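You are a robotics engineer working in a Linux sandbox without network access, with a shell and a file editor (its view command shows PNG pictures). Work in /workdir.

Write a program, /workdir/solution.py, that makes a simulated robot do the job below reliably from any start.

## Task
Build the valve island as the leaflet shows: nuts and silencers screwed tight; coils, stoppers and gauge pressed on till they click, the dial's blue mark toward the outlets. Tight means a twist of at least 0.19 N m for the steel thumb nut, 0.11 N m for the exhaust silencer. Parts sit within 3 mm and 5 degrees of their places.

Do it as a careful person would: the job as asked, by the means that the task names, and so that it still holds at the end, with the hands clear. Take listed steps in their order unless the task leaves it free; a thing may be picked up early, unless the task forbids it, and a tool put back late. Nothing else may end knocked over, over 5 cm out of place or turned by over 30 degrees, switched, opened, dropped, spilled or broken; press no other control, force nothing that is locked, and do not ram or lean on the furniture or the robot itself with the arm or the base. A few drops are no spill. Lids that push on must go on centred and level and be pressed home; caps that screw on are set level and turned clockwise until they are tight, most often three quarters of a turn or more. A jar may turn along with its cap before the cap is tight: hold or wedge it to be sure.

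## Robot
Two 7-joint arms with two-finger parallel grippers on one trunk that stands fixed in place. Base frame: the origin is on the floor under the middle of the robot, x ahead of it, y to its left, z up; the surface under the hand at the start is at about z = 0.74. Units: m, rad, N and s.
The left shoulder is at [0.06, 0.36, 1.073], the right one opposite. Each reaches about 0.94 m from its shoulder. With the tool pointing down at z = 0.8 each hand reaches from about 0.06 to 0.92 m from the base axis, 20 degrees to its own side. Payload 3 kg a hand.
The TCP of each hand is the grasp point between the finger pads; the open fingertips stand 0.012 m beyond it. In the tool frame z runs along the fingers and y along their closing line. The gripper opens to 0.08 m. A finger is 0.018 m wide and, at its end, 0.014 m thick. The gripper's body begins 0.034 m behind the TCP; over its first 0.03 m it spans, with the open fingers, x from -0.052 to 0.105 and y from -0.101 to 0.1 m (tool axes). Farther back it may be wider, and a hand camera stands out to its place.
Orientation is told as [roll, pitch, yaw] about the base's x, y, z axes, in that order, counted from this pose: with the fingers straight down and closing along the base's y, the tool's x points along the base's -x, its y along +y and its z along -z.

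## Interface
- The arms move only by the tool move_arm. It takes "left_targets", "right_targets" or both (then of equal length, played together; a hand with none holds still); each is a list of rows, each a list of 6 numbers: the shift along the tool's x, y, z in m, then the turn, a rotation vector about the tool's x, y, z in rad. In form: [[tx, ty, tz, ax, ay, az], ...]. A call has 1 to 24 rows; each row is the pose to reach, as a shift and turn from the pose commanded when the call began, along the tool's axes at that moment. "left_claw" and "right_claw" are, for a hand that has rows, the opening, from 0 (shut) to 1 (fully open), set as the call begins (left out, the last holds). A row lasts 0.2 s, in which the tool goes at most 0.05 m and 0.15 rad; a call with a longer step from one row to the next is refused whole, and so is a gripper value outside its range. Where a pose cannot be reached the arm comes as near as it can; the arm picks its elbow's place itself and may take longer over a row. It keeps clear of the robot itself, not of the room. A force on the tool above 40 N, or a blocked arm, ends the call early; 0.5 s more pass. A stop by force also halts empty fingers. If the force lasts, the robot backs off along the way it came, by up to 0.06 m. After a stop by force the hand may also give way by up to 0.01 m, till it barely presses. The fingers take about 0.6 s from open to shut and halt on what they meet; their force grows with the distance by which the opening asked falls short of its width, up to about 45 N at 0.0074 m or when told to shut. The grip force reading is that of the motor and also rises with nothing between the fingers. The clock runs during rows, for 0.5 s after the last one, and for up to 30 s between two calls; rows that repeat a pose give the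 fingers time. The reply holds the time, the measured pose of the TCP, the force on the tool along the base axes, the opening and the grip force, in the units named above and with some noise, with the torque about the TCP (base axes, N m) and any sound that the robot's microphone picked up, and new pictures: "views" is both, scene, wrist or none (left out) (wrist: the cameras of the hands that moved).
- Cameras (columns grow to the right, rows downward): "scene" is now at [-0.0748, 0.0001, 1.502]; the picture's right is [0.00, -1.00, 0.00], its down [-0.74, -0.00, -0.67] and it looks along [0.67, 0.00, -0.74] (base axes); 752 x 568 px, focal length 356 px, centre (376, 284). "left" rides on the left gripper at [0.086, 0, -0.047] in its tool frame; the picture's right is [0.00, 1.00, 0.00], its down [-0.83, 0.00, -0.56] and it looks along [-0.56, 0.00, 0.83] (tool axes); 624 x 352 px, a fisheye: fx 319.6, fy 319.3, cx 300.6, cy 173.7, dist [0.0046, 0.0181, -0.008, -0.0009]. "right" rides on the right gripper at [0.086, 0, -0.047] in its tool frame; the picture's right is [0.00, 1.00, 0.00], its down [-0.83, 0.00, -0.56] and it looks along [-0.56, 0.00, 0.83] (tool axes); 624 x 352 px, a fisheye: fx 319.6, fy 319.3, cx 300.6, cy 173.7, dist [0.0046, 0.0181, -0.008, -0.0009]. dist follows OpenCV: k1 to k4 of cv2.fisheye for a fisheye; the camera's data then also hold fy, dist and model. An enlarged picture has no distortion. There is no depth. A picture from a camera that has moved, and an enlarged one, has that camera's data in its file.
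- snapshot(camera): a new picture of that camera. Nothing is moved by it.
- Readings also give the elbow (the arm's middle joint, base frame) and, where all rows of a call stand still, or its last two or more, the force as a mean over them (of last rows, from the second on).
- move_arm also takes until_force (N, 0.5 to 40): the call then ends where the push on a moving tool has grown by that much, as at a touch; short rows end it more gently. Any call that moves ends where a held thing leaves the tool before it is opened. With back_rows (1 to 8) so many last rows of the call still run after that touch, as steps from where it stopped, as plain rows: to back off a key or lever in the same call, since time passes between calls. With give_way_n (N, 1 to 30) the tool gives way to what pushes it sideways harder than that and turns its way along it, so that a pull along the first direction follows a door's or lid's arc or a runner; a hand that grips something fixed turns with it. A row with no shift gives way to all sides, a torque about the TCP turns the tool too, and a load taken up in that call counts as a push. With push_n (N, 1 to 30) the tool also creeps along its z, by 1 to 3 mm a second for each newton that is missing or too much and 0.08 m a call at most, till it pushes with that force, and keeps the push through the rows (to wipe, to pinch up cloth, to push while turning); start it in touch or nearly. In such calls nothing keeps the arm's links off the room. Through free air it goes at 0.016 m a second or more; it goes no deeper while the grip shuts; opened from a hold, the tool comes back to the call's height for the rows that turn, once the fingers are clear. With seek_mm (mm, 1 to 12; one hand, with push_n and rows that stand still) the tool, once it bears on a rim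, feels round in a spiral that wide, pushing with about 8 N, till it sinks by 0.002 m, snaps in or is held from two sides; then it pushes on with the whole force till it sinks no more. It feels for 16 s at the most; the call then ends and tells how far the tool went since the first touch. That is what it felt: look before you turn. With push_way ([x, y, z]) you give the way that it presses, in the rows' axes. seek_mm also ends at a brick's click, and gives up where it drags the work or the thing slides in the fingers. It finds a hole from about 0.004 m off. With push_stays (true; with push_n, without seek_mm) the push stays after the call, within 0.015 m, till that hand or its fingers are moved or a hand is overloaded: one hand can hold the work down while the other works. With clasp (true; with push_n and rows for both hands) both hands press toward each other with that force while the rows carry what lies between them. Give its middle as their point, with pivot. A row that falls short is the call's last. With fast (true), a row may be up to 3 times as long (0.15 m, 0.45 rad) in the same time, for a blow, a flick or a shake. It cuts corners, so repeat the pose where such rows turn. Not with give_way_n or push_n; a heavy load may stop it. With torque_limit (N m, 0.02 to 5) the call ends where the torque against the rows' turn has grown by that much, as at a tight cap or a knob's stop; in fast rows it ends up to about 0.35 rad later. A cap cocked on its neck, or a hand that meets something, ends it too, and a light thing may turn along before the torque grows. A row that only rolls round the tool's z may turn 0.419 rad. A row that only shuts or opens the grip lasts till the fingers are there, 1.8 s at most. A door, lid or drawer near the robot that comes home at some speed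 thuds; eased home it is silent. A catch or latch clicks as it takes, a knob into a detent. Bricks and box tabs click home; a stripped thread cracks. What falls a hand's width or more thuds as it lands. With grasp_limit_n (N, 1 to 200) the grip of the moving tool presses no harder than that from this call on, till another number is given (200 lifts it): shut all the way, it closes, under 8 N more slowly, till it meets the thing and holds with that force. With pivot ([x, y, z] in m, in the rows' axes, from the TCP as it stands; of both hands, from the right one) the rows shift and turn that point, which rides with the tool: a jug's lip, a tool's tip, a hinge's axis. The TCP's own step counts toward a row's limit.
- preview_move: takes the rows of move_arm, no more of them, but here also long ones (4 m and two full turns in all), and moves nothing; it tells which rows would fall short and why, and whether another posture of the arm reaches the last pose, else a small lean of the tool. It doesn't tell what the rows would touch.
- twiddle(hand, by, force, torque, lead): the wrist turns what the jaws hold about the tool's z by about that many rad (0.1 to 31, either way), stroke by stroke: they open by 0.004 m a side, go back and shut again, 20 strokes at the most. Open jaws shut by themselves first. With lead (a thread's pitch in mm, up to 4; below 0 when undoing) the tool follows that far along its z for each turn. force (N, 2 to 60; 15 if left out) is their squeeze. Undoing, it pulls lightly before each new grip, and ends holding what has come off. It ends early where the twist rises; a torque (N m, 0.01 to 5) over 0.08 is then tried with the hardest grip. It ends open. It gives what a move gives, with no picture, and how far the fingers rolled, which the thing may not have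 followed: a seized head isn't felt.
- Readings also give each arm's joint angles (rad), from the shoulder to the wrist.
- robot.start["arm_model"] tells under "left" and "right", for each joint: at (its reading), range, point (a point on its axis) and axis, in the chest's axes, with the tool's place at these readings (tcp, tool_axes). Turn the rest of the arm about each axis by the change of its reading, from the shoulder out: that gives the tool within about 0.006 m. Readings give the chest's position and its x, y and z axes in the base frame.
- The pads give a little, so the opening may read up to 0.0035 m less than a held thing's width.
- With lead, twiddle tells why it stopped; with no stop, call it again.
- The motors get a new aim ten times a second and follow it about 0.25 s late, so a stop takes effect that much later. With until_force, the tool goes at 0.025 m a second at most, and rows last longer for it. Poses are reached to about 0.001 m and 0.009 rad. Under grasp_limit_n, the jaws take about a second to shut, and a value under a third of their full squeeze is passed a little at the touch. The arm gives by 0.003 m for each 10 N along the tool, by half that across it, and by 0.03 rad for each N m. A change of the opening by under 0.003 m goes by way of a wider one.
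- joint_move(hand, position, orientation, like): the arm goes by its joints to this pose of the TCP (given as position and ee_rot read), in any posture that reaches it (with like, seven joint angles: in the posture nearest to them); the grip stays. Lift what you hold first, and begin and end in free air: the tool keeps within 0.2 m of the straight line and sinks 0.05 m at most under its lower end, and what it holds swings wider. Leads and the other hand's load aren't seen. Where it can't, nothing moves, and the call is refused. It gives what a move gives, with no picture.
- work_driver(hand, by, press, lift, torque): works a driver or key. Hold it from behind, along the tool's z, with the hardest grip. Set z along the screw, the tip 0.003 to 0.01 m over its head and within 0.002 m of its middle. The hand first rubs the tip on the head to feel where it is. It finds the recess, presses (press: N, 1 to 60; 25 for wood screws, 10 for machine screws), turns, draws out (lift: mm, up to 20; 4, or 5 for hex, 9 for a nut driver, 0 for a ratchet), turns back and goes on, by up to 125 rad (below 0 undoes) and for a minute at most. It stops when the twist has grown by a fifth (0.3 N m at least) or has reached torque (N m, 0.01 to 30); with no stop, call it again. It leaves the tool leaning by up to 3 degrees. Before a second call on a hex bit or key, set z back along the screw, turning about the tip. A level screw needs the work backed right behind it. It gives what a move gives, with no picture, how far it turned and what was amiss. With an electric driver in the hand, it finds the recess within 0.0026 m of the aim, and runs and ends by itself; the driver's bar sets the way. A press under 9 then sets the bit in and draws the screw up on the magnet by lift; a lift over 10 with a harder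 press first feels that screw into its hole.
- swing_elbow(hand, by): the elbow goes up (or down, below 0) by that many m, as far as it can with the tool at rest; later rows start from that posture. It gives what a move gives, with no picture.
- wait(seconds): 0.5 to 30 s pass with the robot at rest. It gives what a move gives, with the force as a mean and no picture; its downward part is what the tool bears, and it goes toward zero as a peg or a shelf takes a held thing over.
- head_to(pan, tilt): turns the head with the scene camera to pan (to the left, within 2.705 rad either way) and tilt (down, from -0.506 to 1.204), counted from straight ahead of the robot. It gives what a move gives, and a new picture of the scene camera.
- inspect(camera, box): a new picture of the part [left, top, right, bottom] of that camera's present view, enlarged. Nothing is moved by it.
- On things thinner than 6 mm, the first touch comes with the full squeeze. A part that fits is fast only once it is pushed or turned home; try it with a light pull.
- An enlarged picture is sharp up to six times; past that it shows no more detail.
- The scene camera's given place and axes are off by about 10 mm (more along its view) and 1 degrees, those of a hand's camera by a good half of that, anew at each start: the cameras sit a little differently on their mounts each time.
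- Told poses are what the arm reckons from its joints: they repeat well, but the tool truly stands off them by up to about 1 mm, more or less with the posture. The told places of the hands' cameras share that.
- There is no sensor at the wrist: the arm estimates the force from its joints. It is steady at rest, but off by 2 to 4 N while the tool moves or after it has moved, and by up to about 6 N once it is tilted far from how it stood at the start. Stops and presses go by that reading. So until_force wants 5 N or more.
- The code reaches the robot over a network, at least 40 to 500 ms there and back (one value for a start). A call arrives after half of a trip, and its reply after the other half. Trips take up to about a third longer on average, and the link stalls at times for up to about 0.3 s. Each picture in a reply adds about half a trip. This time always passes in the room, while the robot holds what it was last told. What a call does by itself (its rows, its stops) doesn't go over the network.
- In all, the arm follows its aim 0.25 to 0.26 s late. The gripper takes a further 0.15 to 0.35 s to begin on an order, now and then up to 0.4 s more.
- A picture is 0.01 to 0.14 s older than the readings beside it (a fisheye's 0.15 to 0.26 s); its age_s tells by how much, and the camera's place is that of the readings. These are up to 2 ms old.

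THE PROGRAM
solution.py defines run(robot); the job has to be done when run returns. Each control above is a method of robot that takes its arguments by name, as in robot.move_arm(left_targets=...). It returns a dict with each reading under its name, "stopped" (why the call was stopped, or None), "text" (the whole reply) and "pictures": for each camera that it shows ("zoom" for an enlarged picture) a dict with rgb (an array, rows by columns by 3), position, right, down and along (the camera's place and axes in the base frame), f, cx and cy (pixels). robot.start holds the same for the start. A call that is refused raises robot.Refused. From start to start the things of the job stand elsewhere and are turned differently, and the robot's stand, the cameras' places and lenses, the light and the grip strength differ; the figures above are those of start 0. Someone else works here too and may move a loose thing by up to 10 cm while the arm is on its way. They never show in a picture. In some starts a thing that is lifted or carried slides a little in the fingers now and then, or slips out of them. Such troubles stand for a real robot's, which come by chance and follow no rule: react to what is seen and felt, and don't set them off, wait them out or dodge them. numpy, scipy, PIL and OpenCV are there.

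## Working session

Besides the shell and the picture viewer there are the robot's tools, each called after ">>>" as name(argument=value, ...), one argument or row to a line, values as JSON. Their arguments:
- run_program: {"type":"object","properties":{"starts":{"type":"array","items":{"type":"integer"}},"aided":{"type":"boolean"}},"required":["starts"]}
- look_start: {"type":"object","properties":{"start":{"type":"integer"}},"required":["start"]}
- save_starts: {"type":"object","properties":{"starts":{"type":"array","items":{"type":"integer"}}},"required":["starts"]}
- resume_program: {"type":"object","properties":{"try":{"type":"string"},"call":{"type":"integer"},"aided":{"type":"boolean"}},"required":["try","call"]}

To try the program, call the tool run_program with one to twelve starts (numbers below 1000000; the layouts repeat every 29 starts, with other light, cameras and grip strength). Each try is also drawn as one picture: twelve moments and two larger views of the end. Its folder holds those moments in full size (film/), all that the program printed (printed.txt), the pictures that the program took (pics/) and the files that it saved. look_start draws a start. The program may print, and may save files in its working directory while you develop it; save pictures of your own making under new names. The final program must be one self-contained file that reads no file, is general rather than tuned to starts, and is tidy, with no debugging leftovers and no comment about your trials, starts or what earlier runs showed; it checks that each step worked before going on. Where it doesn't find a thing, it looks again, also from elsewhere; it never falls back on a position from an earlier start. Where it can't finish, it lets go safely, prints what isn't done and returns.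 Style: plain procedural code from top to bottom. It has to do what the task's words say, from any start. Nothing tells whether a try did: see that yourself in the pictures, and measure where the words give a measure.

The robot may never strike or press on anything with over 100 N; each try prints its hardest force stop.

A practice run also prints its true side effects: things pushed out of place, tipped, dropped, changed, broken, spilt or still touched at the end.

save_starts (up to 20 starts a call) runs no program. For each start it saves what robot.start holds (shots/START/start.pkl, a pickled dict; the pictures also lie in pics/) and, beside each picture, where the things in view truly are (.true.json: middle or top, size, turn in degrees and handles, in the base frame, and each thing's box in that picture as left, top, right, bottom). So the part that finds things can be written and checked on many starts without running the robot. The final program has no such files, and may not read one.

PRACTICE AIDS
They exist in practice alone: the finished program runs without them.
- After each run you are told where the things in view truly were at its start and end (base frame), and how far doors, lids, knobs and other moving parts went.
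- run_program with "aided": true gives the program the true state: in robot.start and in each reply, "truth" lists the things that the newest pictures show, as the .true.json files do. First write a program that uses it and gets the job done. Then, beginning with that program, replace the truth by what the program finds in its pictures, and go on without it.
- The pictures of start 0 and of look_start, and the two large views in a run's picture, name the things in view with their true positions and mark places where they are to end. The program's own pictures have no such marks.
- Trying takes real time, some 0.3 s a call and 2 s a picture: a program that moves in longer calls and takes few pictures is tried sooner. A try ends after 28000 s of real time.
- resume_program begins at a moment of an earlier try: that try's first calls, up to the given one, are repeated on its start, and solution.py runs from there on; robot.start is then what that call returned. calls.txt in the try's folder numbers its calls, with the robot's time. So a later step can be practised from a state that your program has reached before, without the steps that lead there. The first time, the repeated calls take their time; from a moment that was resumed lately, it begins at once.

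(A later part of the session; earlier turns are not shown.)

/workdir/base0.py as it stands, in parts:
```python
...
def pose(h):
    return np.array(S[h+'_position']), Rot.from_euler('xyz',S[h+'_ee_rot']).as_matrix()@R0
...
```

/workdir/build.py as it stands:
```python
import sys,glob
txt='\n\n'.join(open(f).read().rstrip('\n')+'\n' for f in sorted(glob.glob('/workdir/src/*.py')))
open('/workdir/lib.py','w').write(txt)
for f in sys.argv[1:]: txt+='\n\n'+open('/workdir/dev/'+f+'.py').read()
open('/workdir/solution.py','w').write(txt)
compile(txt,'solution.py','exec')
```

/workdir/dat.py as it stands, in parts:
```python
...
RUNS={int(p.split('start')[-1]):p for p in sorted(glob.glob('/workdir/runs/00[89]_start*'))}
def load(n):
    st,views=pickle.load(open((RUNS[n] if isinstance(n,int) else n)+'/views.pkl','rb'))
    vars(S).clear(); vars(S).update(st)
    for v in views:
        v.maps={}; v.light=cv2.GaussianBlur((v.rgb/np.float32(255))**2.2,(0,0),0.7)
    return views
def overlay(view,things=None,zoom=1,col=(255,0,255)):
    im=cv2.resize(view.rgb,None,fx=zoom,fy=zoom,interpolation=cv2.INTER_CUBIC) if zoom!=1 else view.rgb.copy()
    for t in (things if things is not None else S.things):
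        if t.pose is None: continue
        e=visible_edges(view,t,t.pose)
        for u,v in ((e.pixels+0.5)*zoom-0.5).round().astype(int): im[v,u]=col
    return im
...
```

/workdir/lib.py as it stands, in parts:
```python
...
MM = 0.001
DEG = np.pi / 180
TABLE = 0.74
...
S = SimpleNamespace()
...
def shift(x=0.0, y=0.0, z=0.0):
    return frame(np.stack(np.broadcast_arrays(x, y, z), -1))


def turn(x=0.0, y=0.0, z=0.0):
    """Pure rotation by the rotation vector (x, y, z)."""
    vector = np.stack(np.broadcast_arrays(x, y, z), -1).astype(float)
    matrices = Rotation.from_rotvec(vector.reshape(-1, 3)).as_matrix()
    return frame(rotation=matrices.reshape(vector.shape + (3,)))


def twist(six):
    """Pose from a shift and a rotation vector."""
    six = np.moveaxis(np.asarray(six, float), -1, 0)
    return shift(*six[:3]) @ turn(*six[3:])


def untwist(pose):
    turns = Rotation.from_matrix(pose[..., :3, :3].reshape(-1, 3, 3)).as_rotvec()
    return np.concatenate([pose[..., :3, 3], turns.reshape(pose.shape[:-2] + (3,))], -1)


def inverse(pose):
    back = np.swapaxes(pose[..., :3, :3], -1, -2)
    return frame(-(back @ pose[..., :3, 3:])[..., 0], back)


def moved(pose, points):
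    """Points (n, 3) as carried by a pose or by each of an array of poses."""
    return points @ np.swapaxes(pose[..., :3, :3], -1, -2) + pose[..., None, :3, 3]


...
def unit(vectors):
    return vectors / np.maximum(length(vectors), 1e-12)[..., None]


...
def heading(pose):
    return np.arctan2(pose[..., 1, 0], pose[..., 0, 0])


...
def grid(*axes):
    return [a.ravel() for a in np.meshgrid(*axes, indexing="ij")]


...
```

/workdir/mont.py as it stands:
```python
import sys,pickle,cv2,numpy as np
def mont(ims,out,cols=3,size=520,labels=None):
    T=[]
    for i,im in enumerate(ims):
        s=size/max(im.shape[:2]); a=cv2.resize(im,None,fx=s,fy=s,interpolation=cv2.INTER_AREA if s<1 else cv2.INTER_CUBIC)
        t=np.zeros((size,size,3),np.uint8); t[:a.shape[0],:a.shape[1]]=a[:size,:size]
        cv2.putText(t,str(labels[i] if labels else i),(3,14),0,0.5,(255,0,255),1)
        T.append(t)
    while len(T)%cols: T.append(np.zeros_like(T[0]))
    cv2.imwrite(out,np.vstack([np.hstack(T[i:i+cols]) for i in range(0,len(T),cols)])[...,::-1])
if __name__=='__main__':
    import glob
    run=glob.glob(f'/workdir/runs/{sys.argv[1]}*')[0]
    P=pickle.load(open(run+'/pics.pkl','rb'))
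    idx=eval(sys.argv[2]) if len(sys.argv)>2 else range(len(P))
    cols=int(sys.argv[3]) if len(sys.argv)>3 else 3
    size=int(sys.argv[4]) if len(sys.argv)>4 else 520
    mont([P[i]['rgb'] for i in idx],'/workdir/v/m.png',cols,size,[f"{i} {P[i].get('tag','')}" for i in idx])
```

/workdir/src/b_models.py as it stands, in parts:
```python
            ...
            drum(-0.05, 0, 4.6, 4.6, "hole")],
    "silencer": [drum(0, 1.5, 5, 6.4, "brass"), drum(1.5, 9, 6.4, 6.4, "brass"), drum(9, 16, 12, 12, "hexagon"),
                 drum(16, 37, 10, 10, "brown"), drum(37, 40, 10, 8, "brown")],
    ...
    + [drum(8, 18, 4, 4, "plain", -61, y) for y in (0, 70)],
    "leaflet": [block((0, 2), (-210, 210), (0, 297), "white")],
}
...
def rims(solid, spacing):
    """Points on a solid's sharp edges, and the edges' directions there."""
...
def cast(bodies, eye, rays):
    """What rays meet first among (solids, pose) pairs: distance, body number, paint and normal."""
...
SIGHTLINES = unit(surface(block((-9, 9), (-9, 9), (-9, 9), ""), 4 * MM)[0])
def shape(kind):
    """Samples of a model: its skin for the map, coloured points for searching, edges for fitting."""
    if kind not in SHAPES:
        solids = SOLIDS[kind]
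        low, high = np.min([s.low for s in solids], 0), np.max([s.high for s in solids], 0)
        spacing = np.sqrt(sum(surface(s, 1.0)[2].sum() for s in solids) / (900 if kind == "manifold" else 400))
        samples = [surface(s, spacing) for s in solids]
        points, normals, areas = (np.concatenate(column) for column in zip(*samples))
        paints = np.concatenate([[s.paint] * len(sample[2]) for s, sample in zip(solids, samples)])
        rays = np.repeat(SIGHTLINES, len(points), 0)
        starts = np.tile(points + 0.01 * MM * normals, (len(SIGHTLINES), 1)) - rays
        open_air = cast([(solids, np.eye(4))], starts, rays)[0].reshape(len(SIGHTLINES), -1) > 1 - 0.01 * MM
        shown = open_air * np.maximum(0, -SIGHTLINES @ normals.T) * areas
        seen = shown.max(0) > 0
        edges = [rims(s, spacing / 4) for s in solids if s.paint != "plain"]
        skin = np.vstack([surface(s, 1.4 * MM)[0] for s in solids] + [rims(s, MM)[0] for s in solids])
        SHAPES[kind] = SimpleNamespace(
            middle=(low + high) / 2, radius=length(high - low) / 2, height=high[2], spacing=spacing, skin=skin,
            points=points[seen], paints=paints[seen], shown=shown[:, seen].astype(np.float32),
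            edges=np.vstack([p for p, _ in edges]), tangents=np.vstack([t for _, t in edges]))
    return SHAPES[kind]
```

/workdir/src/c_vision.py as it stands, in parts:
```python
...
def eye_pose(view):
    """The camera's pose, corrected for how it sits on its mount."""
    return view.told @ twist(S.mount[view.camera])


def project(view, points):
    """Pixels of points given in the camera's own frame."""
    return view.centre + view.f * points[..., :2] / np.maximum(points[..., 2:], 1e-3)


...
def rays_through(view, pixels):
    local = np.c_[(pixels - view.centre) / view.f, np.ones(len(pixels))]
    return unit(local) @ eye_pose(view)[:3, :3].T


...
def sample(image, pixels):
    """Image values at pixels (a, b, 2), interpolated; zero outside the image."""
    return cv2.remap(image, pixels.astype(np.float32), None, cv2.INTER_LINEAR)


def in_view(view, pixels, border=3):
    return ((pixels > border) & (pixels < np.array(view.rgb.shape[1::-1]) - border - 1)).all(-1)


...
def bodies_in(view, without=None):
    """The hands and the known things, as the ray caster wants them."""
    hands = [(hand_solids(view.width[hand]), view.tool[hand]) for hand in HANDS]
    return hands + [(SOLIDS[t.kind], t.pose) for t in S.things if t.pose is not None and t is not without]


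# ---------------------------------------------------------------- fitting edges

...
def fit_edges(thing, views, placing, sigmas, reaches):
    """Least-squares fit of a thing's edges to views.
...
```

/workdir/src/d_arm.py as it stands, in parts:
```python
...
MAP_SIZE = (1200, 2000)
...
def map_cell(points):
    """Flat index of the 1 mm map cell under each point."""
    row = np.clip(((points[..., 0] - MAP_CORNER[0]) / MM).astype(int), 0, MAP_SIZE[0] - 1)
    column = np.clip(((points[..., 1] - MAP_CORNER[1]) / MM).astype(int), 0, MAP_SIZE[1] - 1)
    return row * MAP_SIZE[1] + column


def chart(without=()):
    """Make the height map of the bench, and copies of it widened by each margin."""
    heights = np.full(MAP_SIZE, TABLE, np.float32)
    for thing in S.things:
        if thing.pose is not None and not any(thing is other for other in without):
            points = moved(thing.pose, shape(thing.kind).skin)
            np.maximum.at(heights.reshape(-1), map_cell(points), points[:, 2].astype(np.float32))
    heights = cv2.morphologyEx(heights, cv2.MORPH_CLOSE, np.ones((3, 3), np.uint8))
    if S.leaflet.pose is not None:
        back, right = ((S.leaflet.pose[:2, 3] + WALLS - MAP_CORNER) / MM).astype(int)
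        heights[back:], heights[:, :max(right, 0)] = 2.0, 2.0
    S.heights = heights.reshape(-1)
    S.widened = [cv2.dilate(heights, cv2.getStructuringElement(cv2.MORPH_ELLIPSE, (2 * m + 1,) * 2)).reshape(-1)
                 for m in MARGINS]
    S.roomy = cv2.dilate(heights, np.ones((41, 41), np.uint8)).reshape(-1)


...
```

View /workdir/v/m.png

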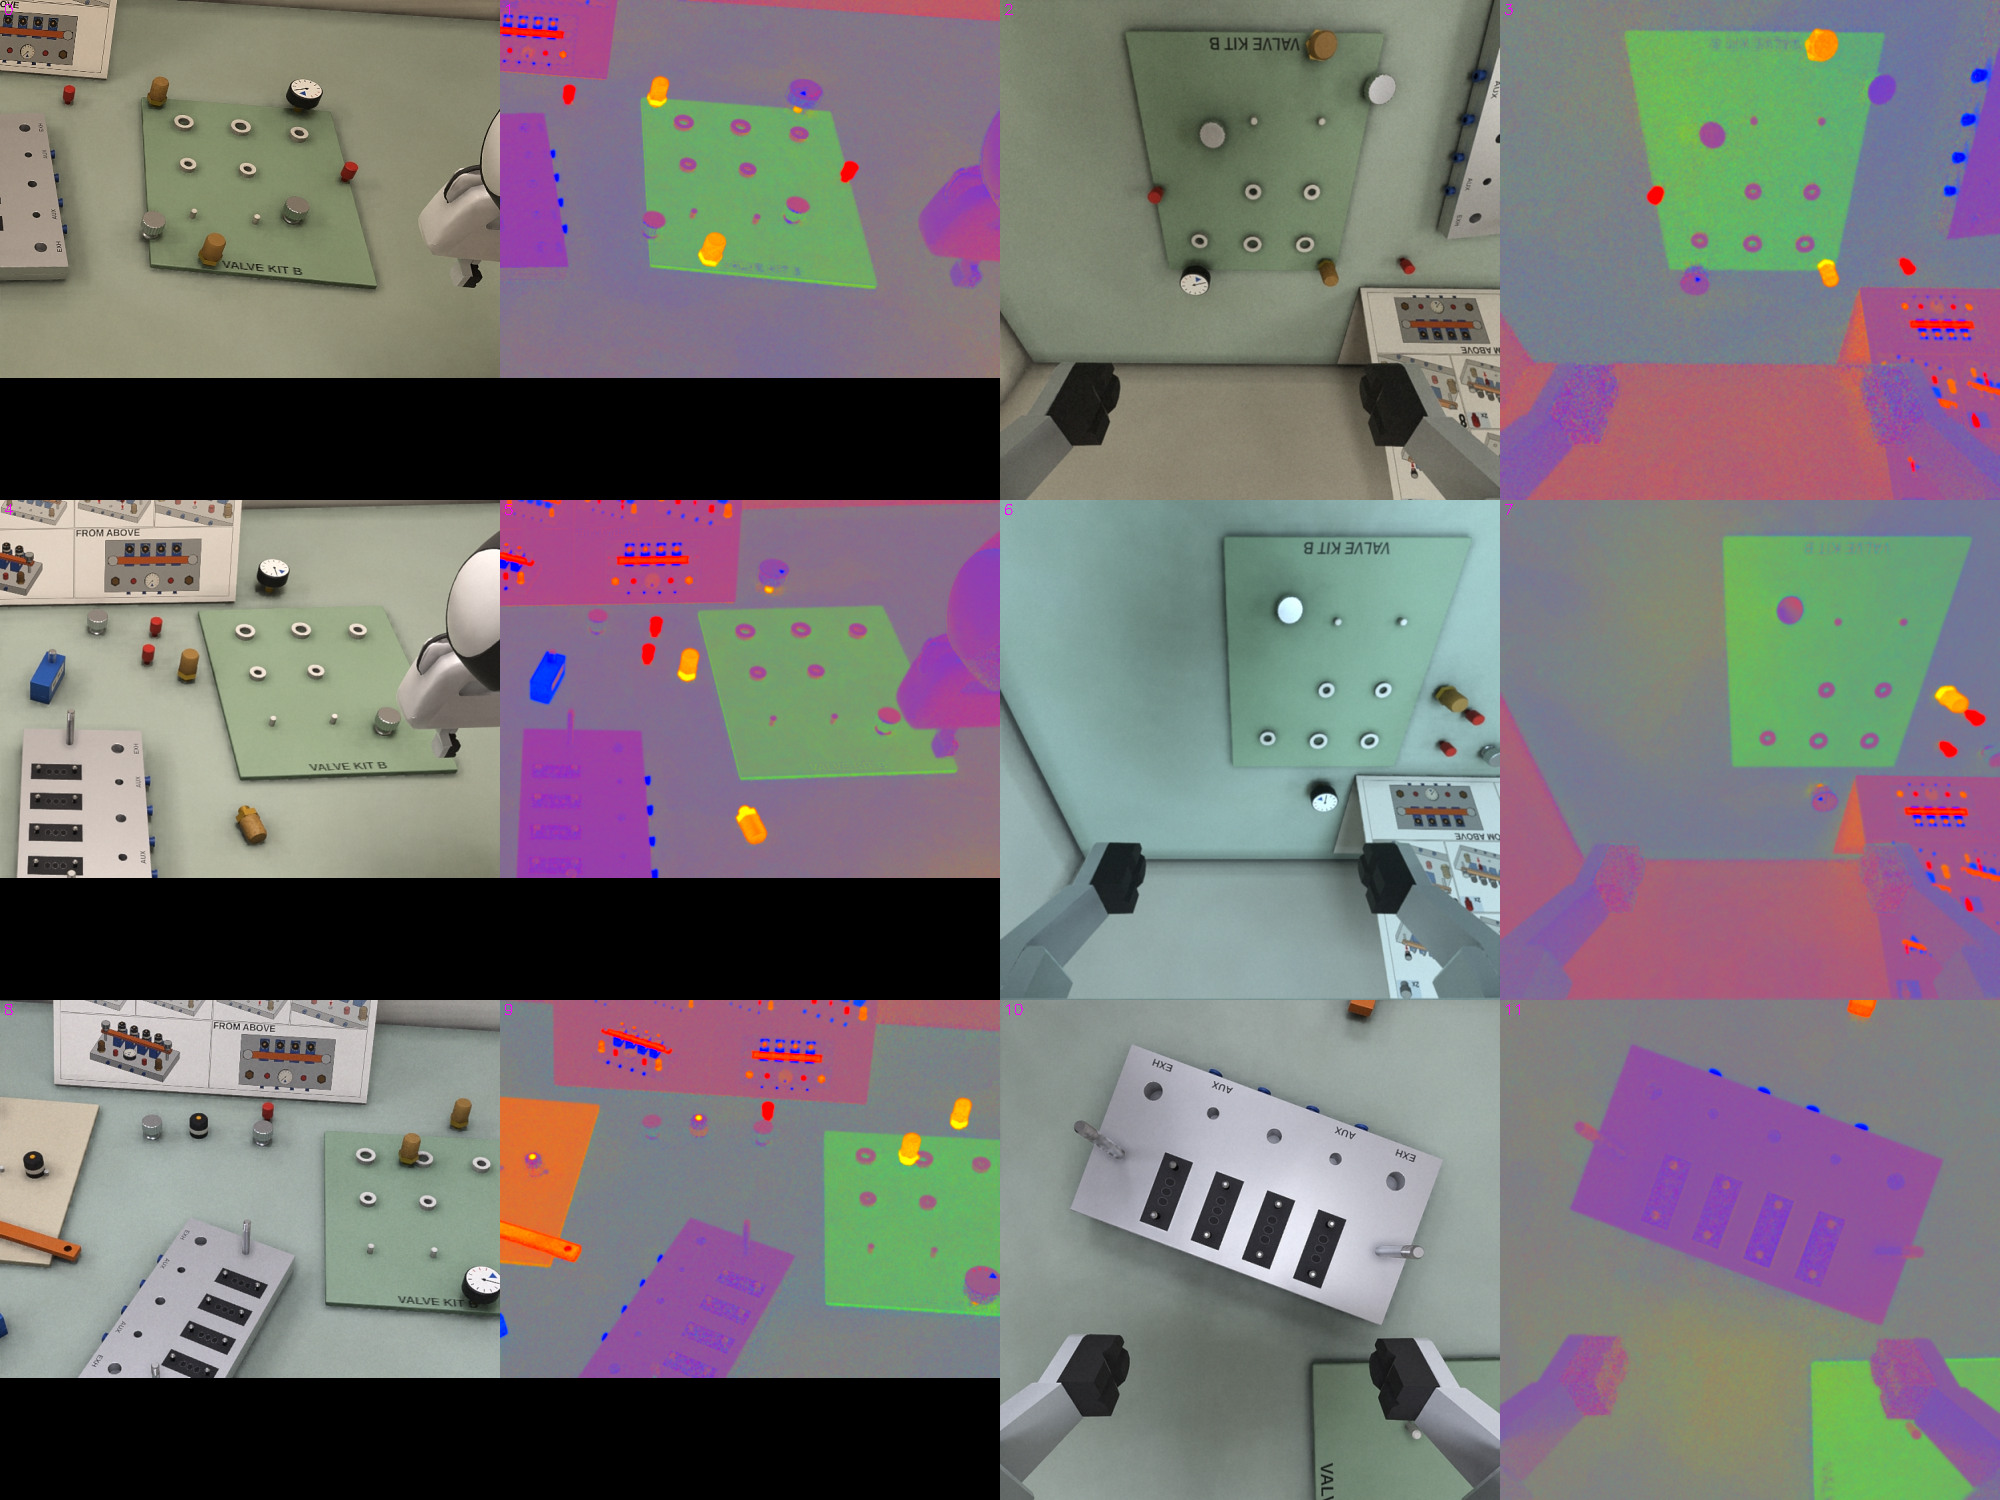

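```bash
cd /workdir
python3 - <<'E'
p='/workdir/src/c_vision.py'; s=open(p).read()
head,tail=s.split("# ---------------------------------------------------------------- fitting edges")
head+='''# ---------------------------------------------------------------- searching by colour

def ramp(values, none, full):
    return np.clip((values - none) / (full - none), 0, 1)


def half_size_rays(view):
    """Rays through the pixels of the view at half its size, and that size."""
    rows, columns = np.array(view.rgb.shape[:2]) // 2
    v, u = grid(np.arange(rows), np.arange(columns))
    return rays_through(view, 2.0 * np.c_[u, v] + 0.5), (rows, columns)


def tones(view):
    """Logarithmic colours of the view at half its size."""
    return np.log(cv2.resize(view.light, None, fx=0.5, fy=0.5, interpolation=cv2.INTER_AREA) + 0.004) / 2.2


def balance(views):
    """Take the bare table as the measure of a camera's brightness and colour cast."""
    samples = []
    for view in views:
        eye, rays = eye_pose(view)[:3, 3], half_size_rays(view)[0][::7]
        spots = eye + rays * (TABLE - eye[2]) / np.minimum(rays[:, 2:], -1e-6)
        bare = (abs(spots[:, :2] - [0.58, 0.05]) < [0.25, 0.5]).all(1) & (cast(bodies_in(view), eye, rays)[1] < 0)
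        samples.append(tones(view).reshape(-1, 3)[::7][bare])
        view.maps.clear()
    S.white[views[0].camera] = np.median(np.vstack(samples), 0)


def likeness(tone):
    """For each paint, how much colours (as tones less the table's) look like it, from 0 to 1."""
    level = tone.mean(-1)
    red, blue = tone[..., 0] - tone[..., 1] - 0.08, tone[..., 2] - tone[..., 1] - 0.1
    strength, hue = np.hypot(red, blue), np.arctan2(blue, red) / DEG

    def hues(low, high, least):
        return ramp(hue, low - 3, low + 3) * ramp(hue, high + 3, high - 3) * ramp(strength, 0.8 * least, 1.2 * least)

    grey = ramp(red + blue, -0.12, -0.07) * ramp(strength, 0.2, 0.13)
    pale = grey * ramp(level, -1.2, -0.8)
    return {"blue": hues(90, 170, 0.22), "red": hues(-24, 20, 0.3), "orange": hues(-56, -26, 0.35),
            "brown": hues(-100, -57, 0.33), "beige": hues(-105, -30, 0.11) * ramp(strength, 0.36, 0.28),
            "green": hues(-170, -100, 0.2), "black": ramp(level, -0.65, -0.95) * ramp(strength, 0.3, 0.2),
            "white": pale, "steel": pale, "table": (1 - grey) * ramp(strength, 0.24, 0.18) * ramp(level, -1.2, -0.8)}


def paint_maps(view):
    if not view.maps:
        view.maps = likeness(tones(view) - S.white[view.camera])
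    return view.maps


def clues(view, without=None):
    """Per paint, a map from -1 (surely not) to 1 (surely); it is 0 where known things explain the picture."""
    maps = paint_maps(view)
    rays, size = half_size_rays(view)
    paints = cast(bodies_in(view, without), eye_pose(view)[:3, 3], rays)[2].reshape(size)
    explained = np.zeros(size, np.float32)
    for paint in set(np.unique(paints)) - {"", "beige", "green"}:
        near = cv2.dilate((paints == paint).astype(np.uint8), np.ones((5, 5), np.uint8))
        explained = np.maximum(explained, near * (np.minimum(2 * maps[paint], 1) if paint in maps else 1))
    return {paint: np.pad((2 * alike - 1) * (1 - explained), 1).astype(np.float32) for paint, alike in maps.items()}


def evidence(kind, poses, views, maps):
    """For each pose, the area (mm2) that looks as the model says less that which does not; and the whole area."""
    model = shape(kind)
    total, whole = np.zeros(len(poses)), np.zeros(len(poses))
    for view, clue in zip(views, maps):
        local = (inverse(eye_pose(view)) @ poses).astype(np.float32)
        sight = unit((moved(local, model.middle[None]) @ local[:, :3, :3])[:, 0])
        areas = model.shown[np.argmax(sight @ SIGHTLINES.T, 1)] / MM ** 2
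        for paint in set(model.paints) & set(clue):
            mine = model.paints == paint
            area = areas[:, mine]
            if paint == "steel":
                facing, rising = sight @ model.normals[mine].T, poses[:, 2, :3] @ model.normals[mine].T
                area = area * ((poses[:, 2, :3] * sight).sum(1)[:, None] > 2 * facing * rising - 0.1) ** 0 \\
                    * ((poses[:, 2, :3] * sight).sum(1)[:, None] - 2 * facing * rising > 0.1)
            pixels = project(view, moved(local, model.points[mine].astype(np.float32))) / 2 + 0.75
            total += (area * sample(clue[paint], pixels)).sum(1)
            whole += (area * in_view(view, 2 * pixels)).sum(1)
    return total, whole


def ground(without=()):
    """Height map of what loose things can rest on."""
    return height_map([t for t in [S.manifold] + S.mats if not any(t is other for other in without)]).reshape(-1)


def rested(kind, poses, heights):
    """The poses, raised or lowered till the thing touches the ground."""
    points = moved(poses.astype(np.float32), shape(kind).hull)
    return shift(z=(heights[map_cell(points)] - points[..., 2]).max(1)) @ poses


def anneal(kind, poses, spread, settle, views, maps, rounds=9):
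    """Climb from a crowd of poses to the one with the best evidence, in ever smaller random steps."""
    middle = shift(*shape(kind).middle)
    for number in range(rounds):
        poses = settle(poses)
        total, whole = evidence(kind, poses, views, maps)
        order = np.argsort(-total)
        parents = poses[np.repeat(order[:20], 10)] @ middle
        steps = S.random.normal(size=(len(parents), 6)) * S.random.random((len(parents), 1)) * spread * 0.8 ** number
        steps[::10] = 0
        best = SimpleNamespace(pose=poses[order[0]], total=total[order[0]],
                               share=total[order[0]] / max(whole[order[0]], 50))
        places = shift(*parents[:, :3, 3].T)
        poses = places @ twist(steps) @ inverse(places) @ parents @ inverse(middle)
    return best


'''
head=head.replace('''                area = area * ((poses[:, 2, :3] * sight).sum(1)[:, None] > 2 * facing * rising - 0.1) ** 0 \\
                    * ((poses[:, 2, :3] * sight).sum(1)[:, None] - 2 * facing * rising > 0.1)
''','''                mirrors_sky = (poses[:, 2, :3] * sight).sum(1)[:, None] - 2 * facing * rising > 0.1
                area = area * mirrors_sky
''')
open(p,'w').write(head+"# ---------------------------------------------------------------- fitting edges"+tail)

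p='/workdir/src/b_models.py'; s=open(p).read()
for a,b in (('"plate"','"white"'),('"label"','"white"'),('"brass"','"brown"'),('"hexagon"','"brown"'),('"amber"','"brown"')): s=s.replace(a,b)
s=s.replace('(0, 297), "white")','(0, 297), "print")')
s=s.replace("points=points[seen], paints","points=points[seen], normals=normals[seen], paints")
s=s.replace("spacing=spacing, skin=skin,","spacing=spacing, skin=skin,\n            hull=np.vstack([rims(s, spacing * 1.5)[0] for s in solids if s.paint != \"hole\"]).astype(np.float32),")
open(p,'w').write(s)
p='/workdir/src/d_arm.py'; s=open(p).read()
old=s[s.index("def chart("):s.index("    if S.leaflet.pose is not None:\n        back")]
s=s.replace(old,'''def height_map(things):
    heights = np.full(MAP_SIZE, TABLE, np.float32)
    for thing in things:
        if thing.pose is not None:
            points = moved(thing.pose, shape(thing.kind).skin)
            np.maximum.at(heights.reshape(-1), map_cell(points), points[:, 2].astype(np.float32))
    return cv2.morphologyEx(heights, cv2.MORPH_CLOSE, np.ones((3, 3), np.uint8))


def chart(without=()):
    """Make the height map of the bench, and copies of it widened by each margin."""
    heights = height_map([t for t in S.things if not any(t is other for other in without)])
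''')
open(p,'w').write(s)
E
python3 build.py; cat > t7.py <<'E'
from dat import *
import time
from mont import mont
C=pickle.load(open('cal1.pkl','rb'))
ims=[]
for n in sorted(RUNS):
    V=load(n); S.leaflet.pose=None; P0=S.manifold.pose; S.manifold.pose=None
    S.mount['scene']=C[n]['scene']
    t0=time.time()
    balance(V[:4]); v=V[0]; maps=[clues(v)]
    R=S.random
    for mat,y0 in zip(S.mats,(.3,-.3)):
        N=400
        b=anneal(mat.kind,shift(R.uniform(.5,.9,N),R.uniform(y0-.2,y0+.2,N),TABLE),np.r_[.03,.03,0,0,0,.03],lambda p:p,[v],maps,12)
        vs=[V[1 if y0>0 else 3]]
        x,q=fit_edges(mat,vs,lambda x:[inverse(eye_pose(w))@b.pose@twist(x) for w in vs],np.r_[.005,.005,1e-5,1e-5,1e-5,.03],(.005,.003,.002))
        mat.pose=b.pose@twist(x); mat.q=(round(b.share,2),round(q,2))
    N=6000
    b=anneal('manifold',shift(R.uniform(.38,.85,N),R.uniform(-.25,.3,N),.766)@turn(z=R.uniform(0,7,N)),np.r_[.03,.03,0,0,0,.25],lambda p:p,[v],maps,16)
    e=untwist(inverse(P0)@b.pose)
    S.manifold.pose=b.pose
    print(n,[(m.pose[:2,3]*1e3).round() for m in S.mats],(S.mats[0].pose[:2,3]-S.mats[1].pose[:2,3])*1e3,[round(heading(m.pose)/DEG,1) for m in S.mats],[m.q for m in S.mats],'man',e[:2]*1e3,round(e[5]/DEG,1),round(b.share,2),round(time.time()-t0,1))
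    if n in (0,3): ims+=[overlay(V[1],zoom=2),overlay(V[3],zoom=2)]
cv2.imwrite('v/m.png',np.vstack([np.hstack([i[250:1000,300:1300] for i in ims[k:k+2]]) for k in (0,2)])[...,::-1])
E
python3 t7.py | sed 's/array//g;s/np.float64//g'
```

```text
0 [([670., 337.]), ([ 671., -236.])] [ -1.41 573.67] [(-0.5), (-0.2)] [((0.6), np.float32(0.5)), ((0.86), np.float32(0.59))] man [ 2.33 -3.59] -8.6 0.52 2.1
1 [([660., 270.]), ([ 673., -286.])] [-12.97 555.94] [(2.5), (-0.1)] [((0.74), np.float32(0.29)), ((0.93), np.float32(0.67))] man [0.23 3.36] -0.2 0.61 1.2
2 [([720., 235.]), ([ 722., -336.])] [ -1.26 571.2 ] [(-1.3), (1.9)] [((0.72), np.float32(0.44)), ((0.81), np.float32(0.34))] man [0.21 1.78] -0.1 0.6 1.2
3 [([643., 391.]), ([ 671., -191.])] [-27.77 582.  ] [(-6.1), (-1.5)] [((0.74), np.float32(0.65)), ((0.86), np.float32(0.56))] man [-0.51  2.38] -0.4 0.73 1.3
4 [([679., 287.]), ([ 669., -286.])] [  9.97 572.52] [(-0.1), (-0.1)] [((0.77), np.float32(0.51)), ((0.86), np.float32(0.4))] man [-0.01 -0.  ] 1.0 0.78 1.3
5 [([671., 372.]), ([ 658., -172.])] [ 12.91 544.3 ] [(-0.2), (2.0)] [((0.79), np.float32(0.44)), ((0.82), np.float32(0.61))] man [-1.5  -2.31] -0.5 0.77 1.3
7 [([672., 184.]), ([ 670., -386.])] [  2.18 569.75] [(-0.2), (-0.2)] [((0.8), np.float32(0.79)), ((0.76), np.float32(0.71))] man [-0.09  0.28] 0.5 0.81 1.2
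10 [([721., 241.]), ([ 722., -336.])] [ -0.87 577.67] [(0.3), (2.5)] [((0.81), np.float32(0.27)), ((0.69), np.float32(0.33))] man [-0.49  2.8 ] 0.7 0.63 1.3
12 [([728., 394.]), ([ 729., -194.])] [ -1.35 588.51] [(-4.1), (1.6)] [((0.73), np.float32(0.25)), ((0.83), np.float32(0.54))] man [-0.91  3.08] -0.9 0.59 1.1
13 [([678., 337.]), ([ 662., -244.])] [ 16.02 581.29] [(-0.1), (-6.2)] [((0.77), np.float32(0.34)), ((0.76), np.float32(0.55))] man [1.31 2.48] -0.1 0.73 1.2
16 [([672., 287.]), ([ 673., -286.])] [ -0.32 572.96] [(0.0), (0.0)] [((0.63), np.float32(0.42)), ((0.89), np.float32(0.4))] man [-1.75  1.92] 1.4 0.57 1.3
```

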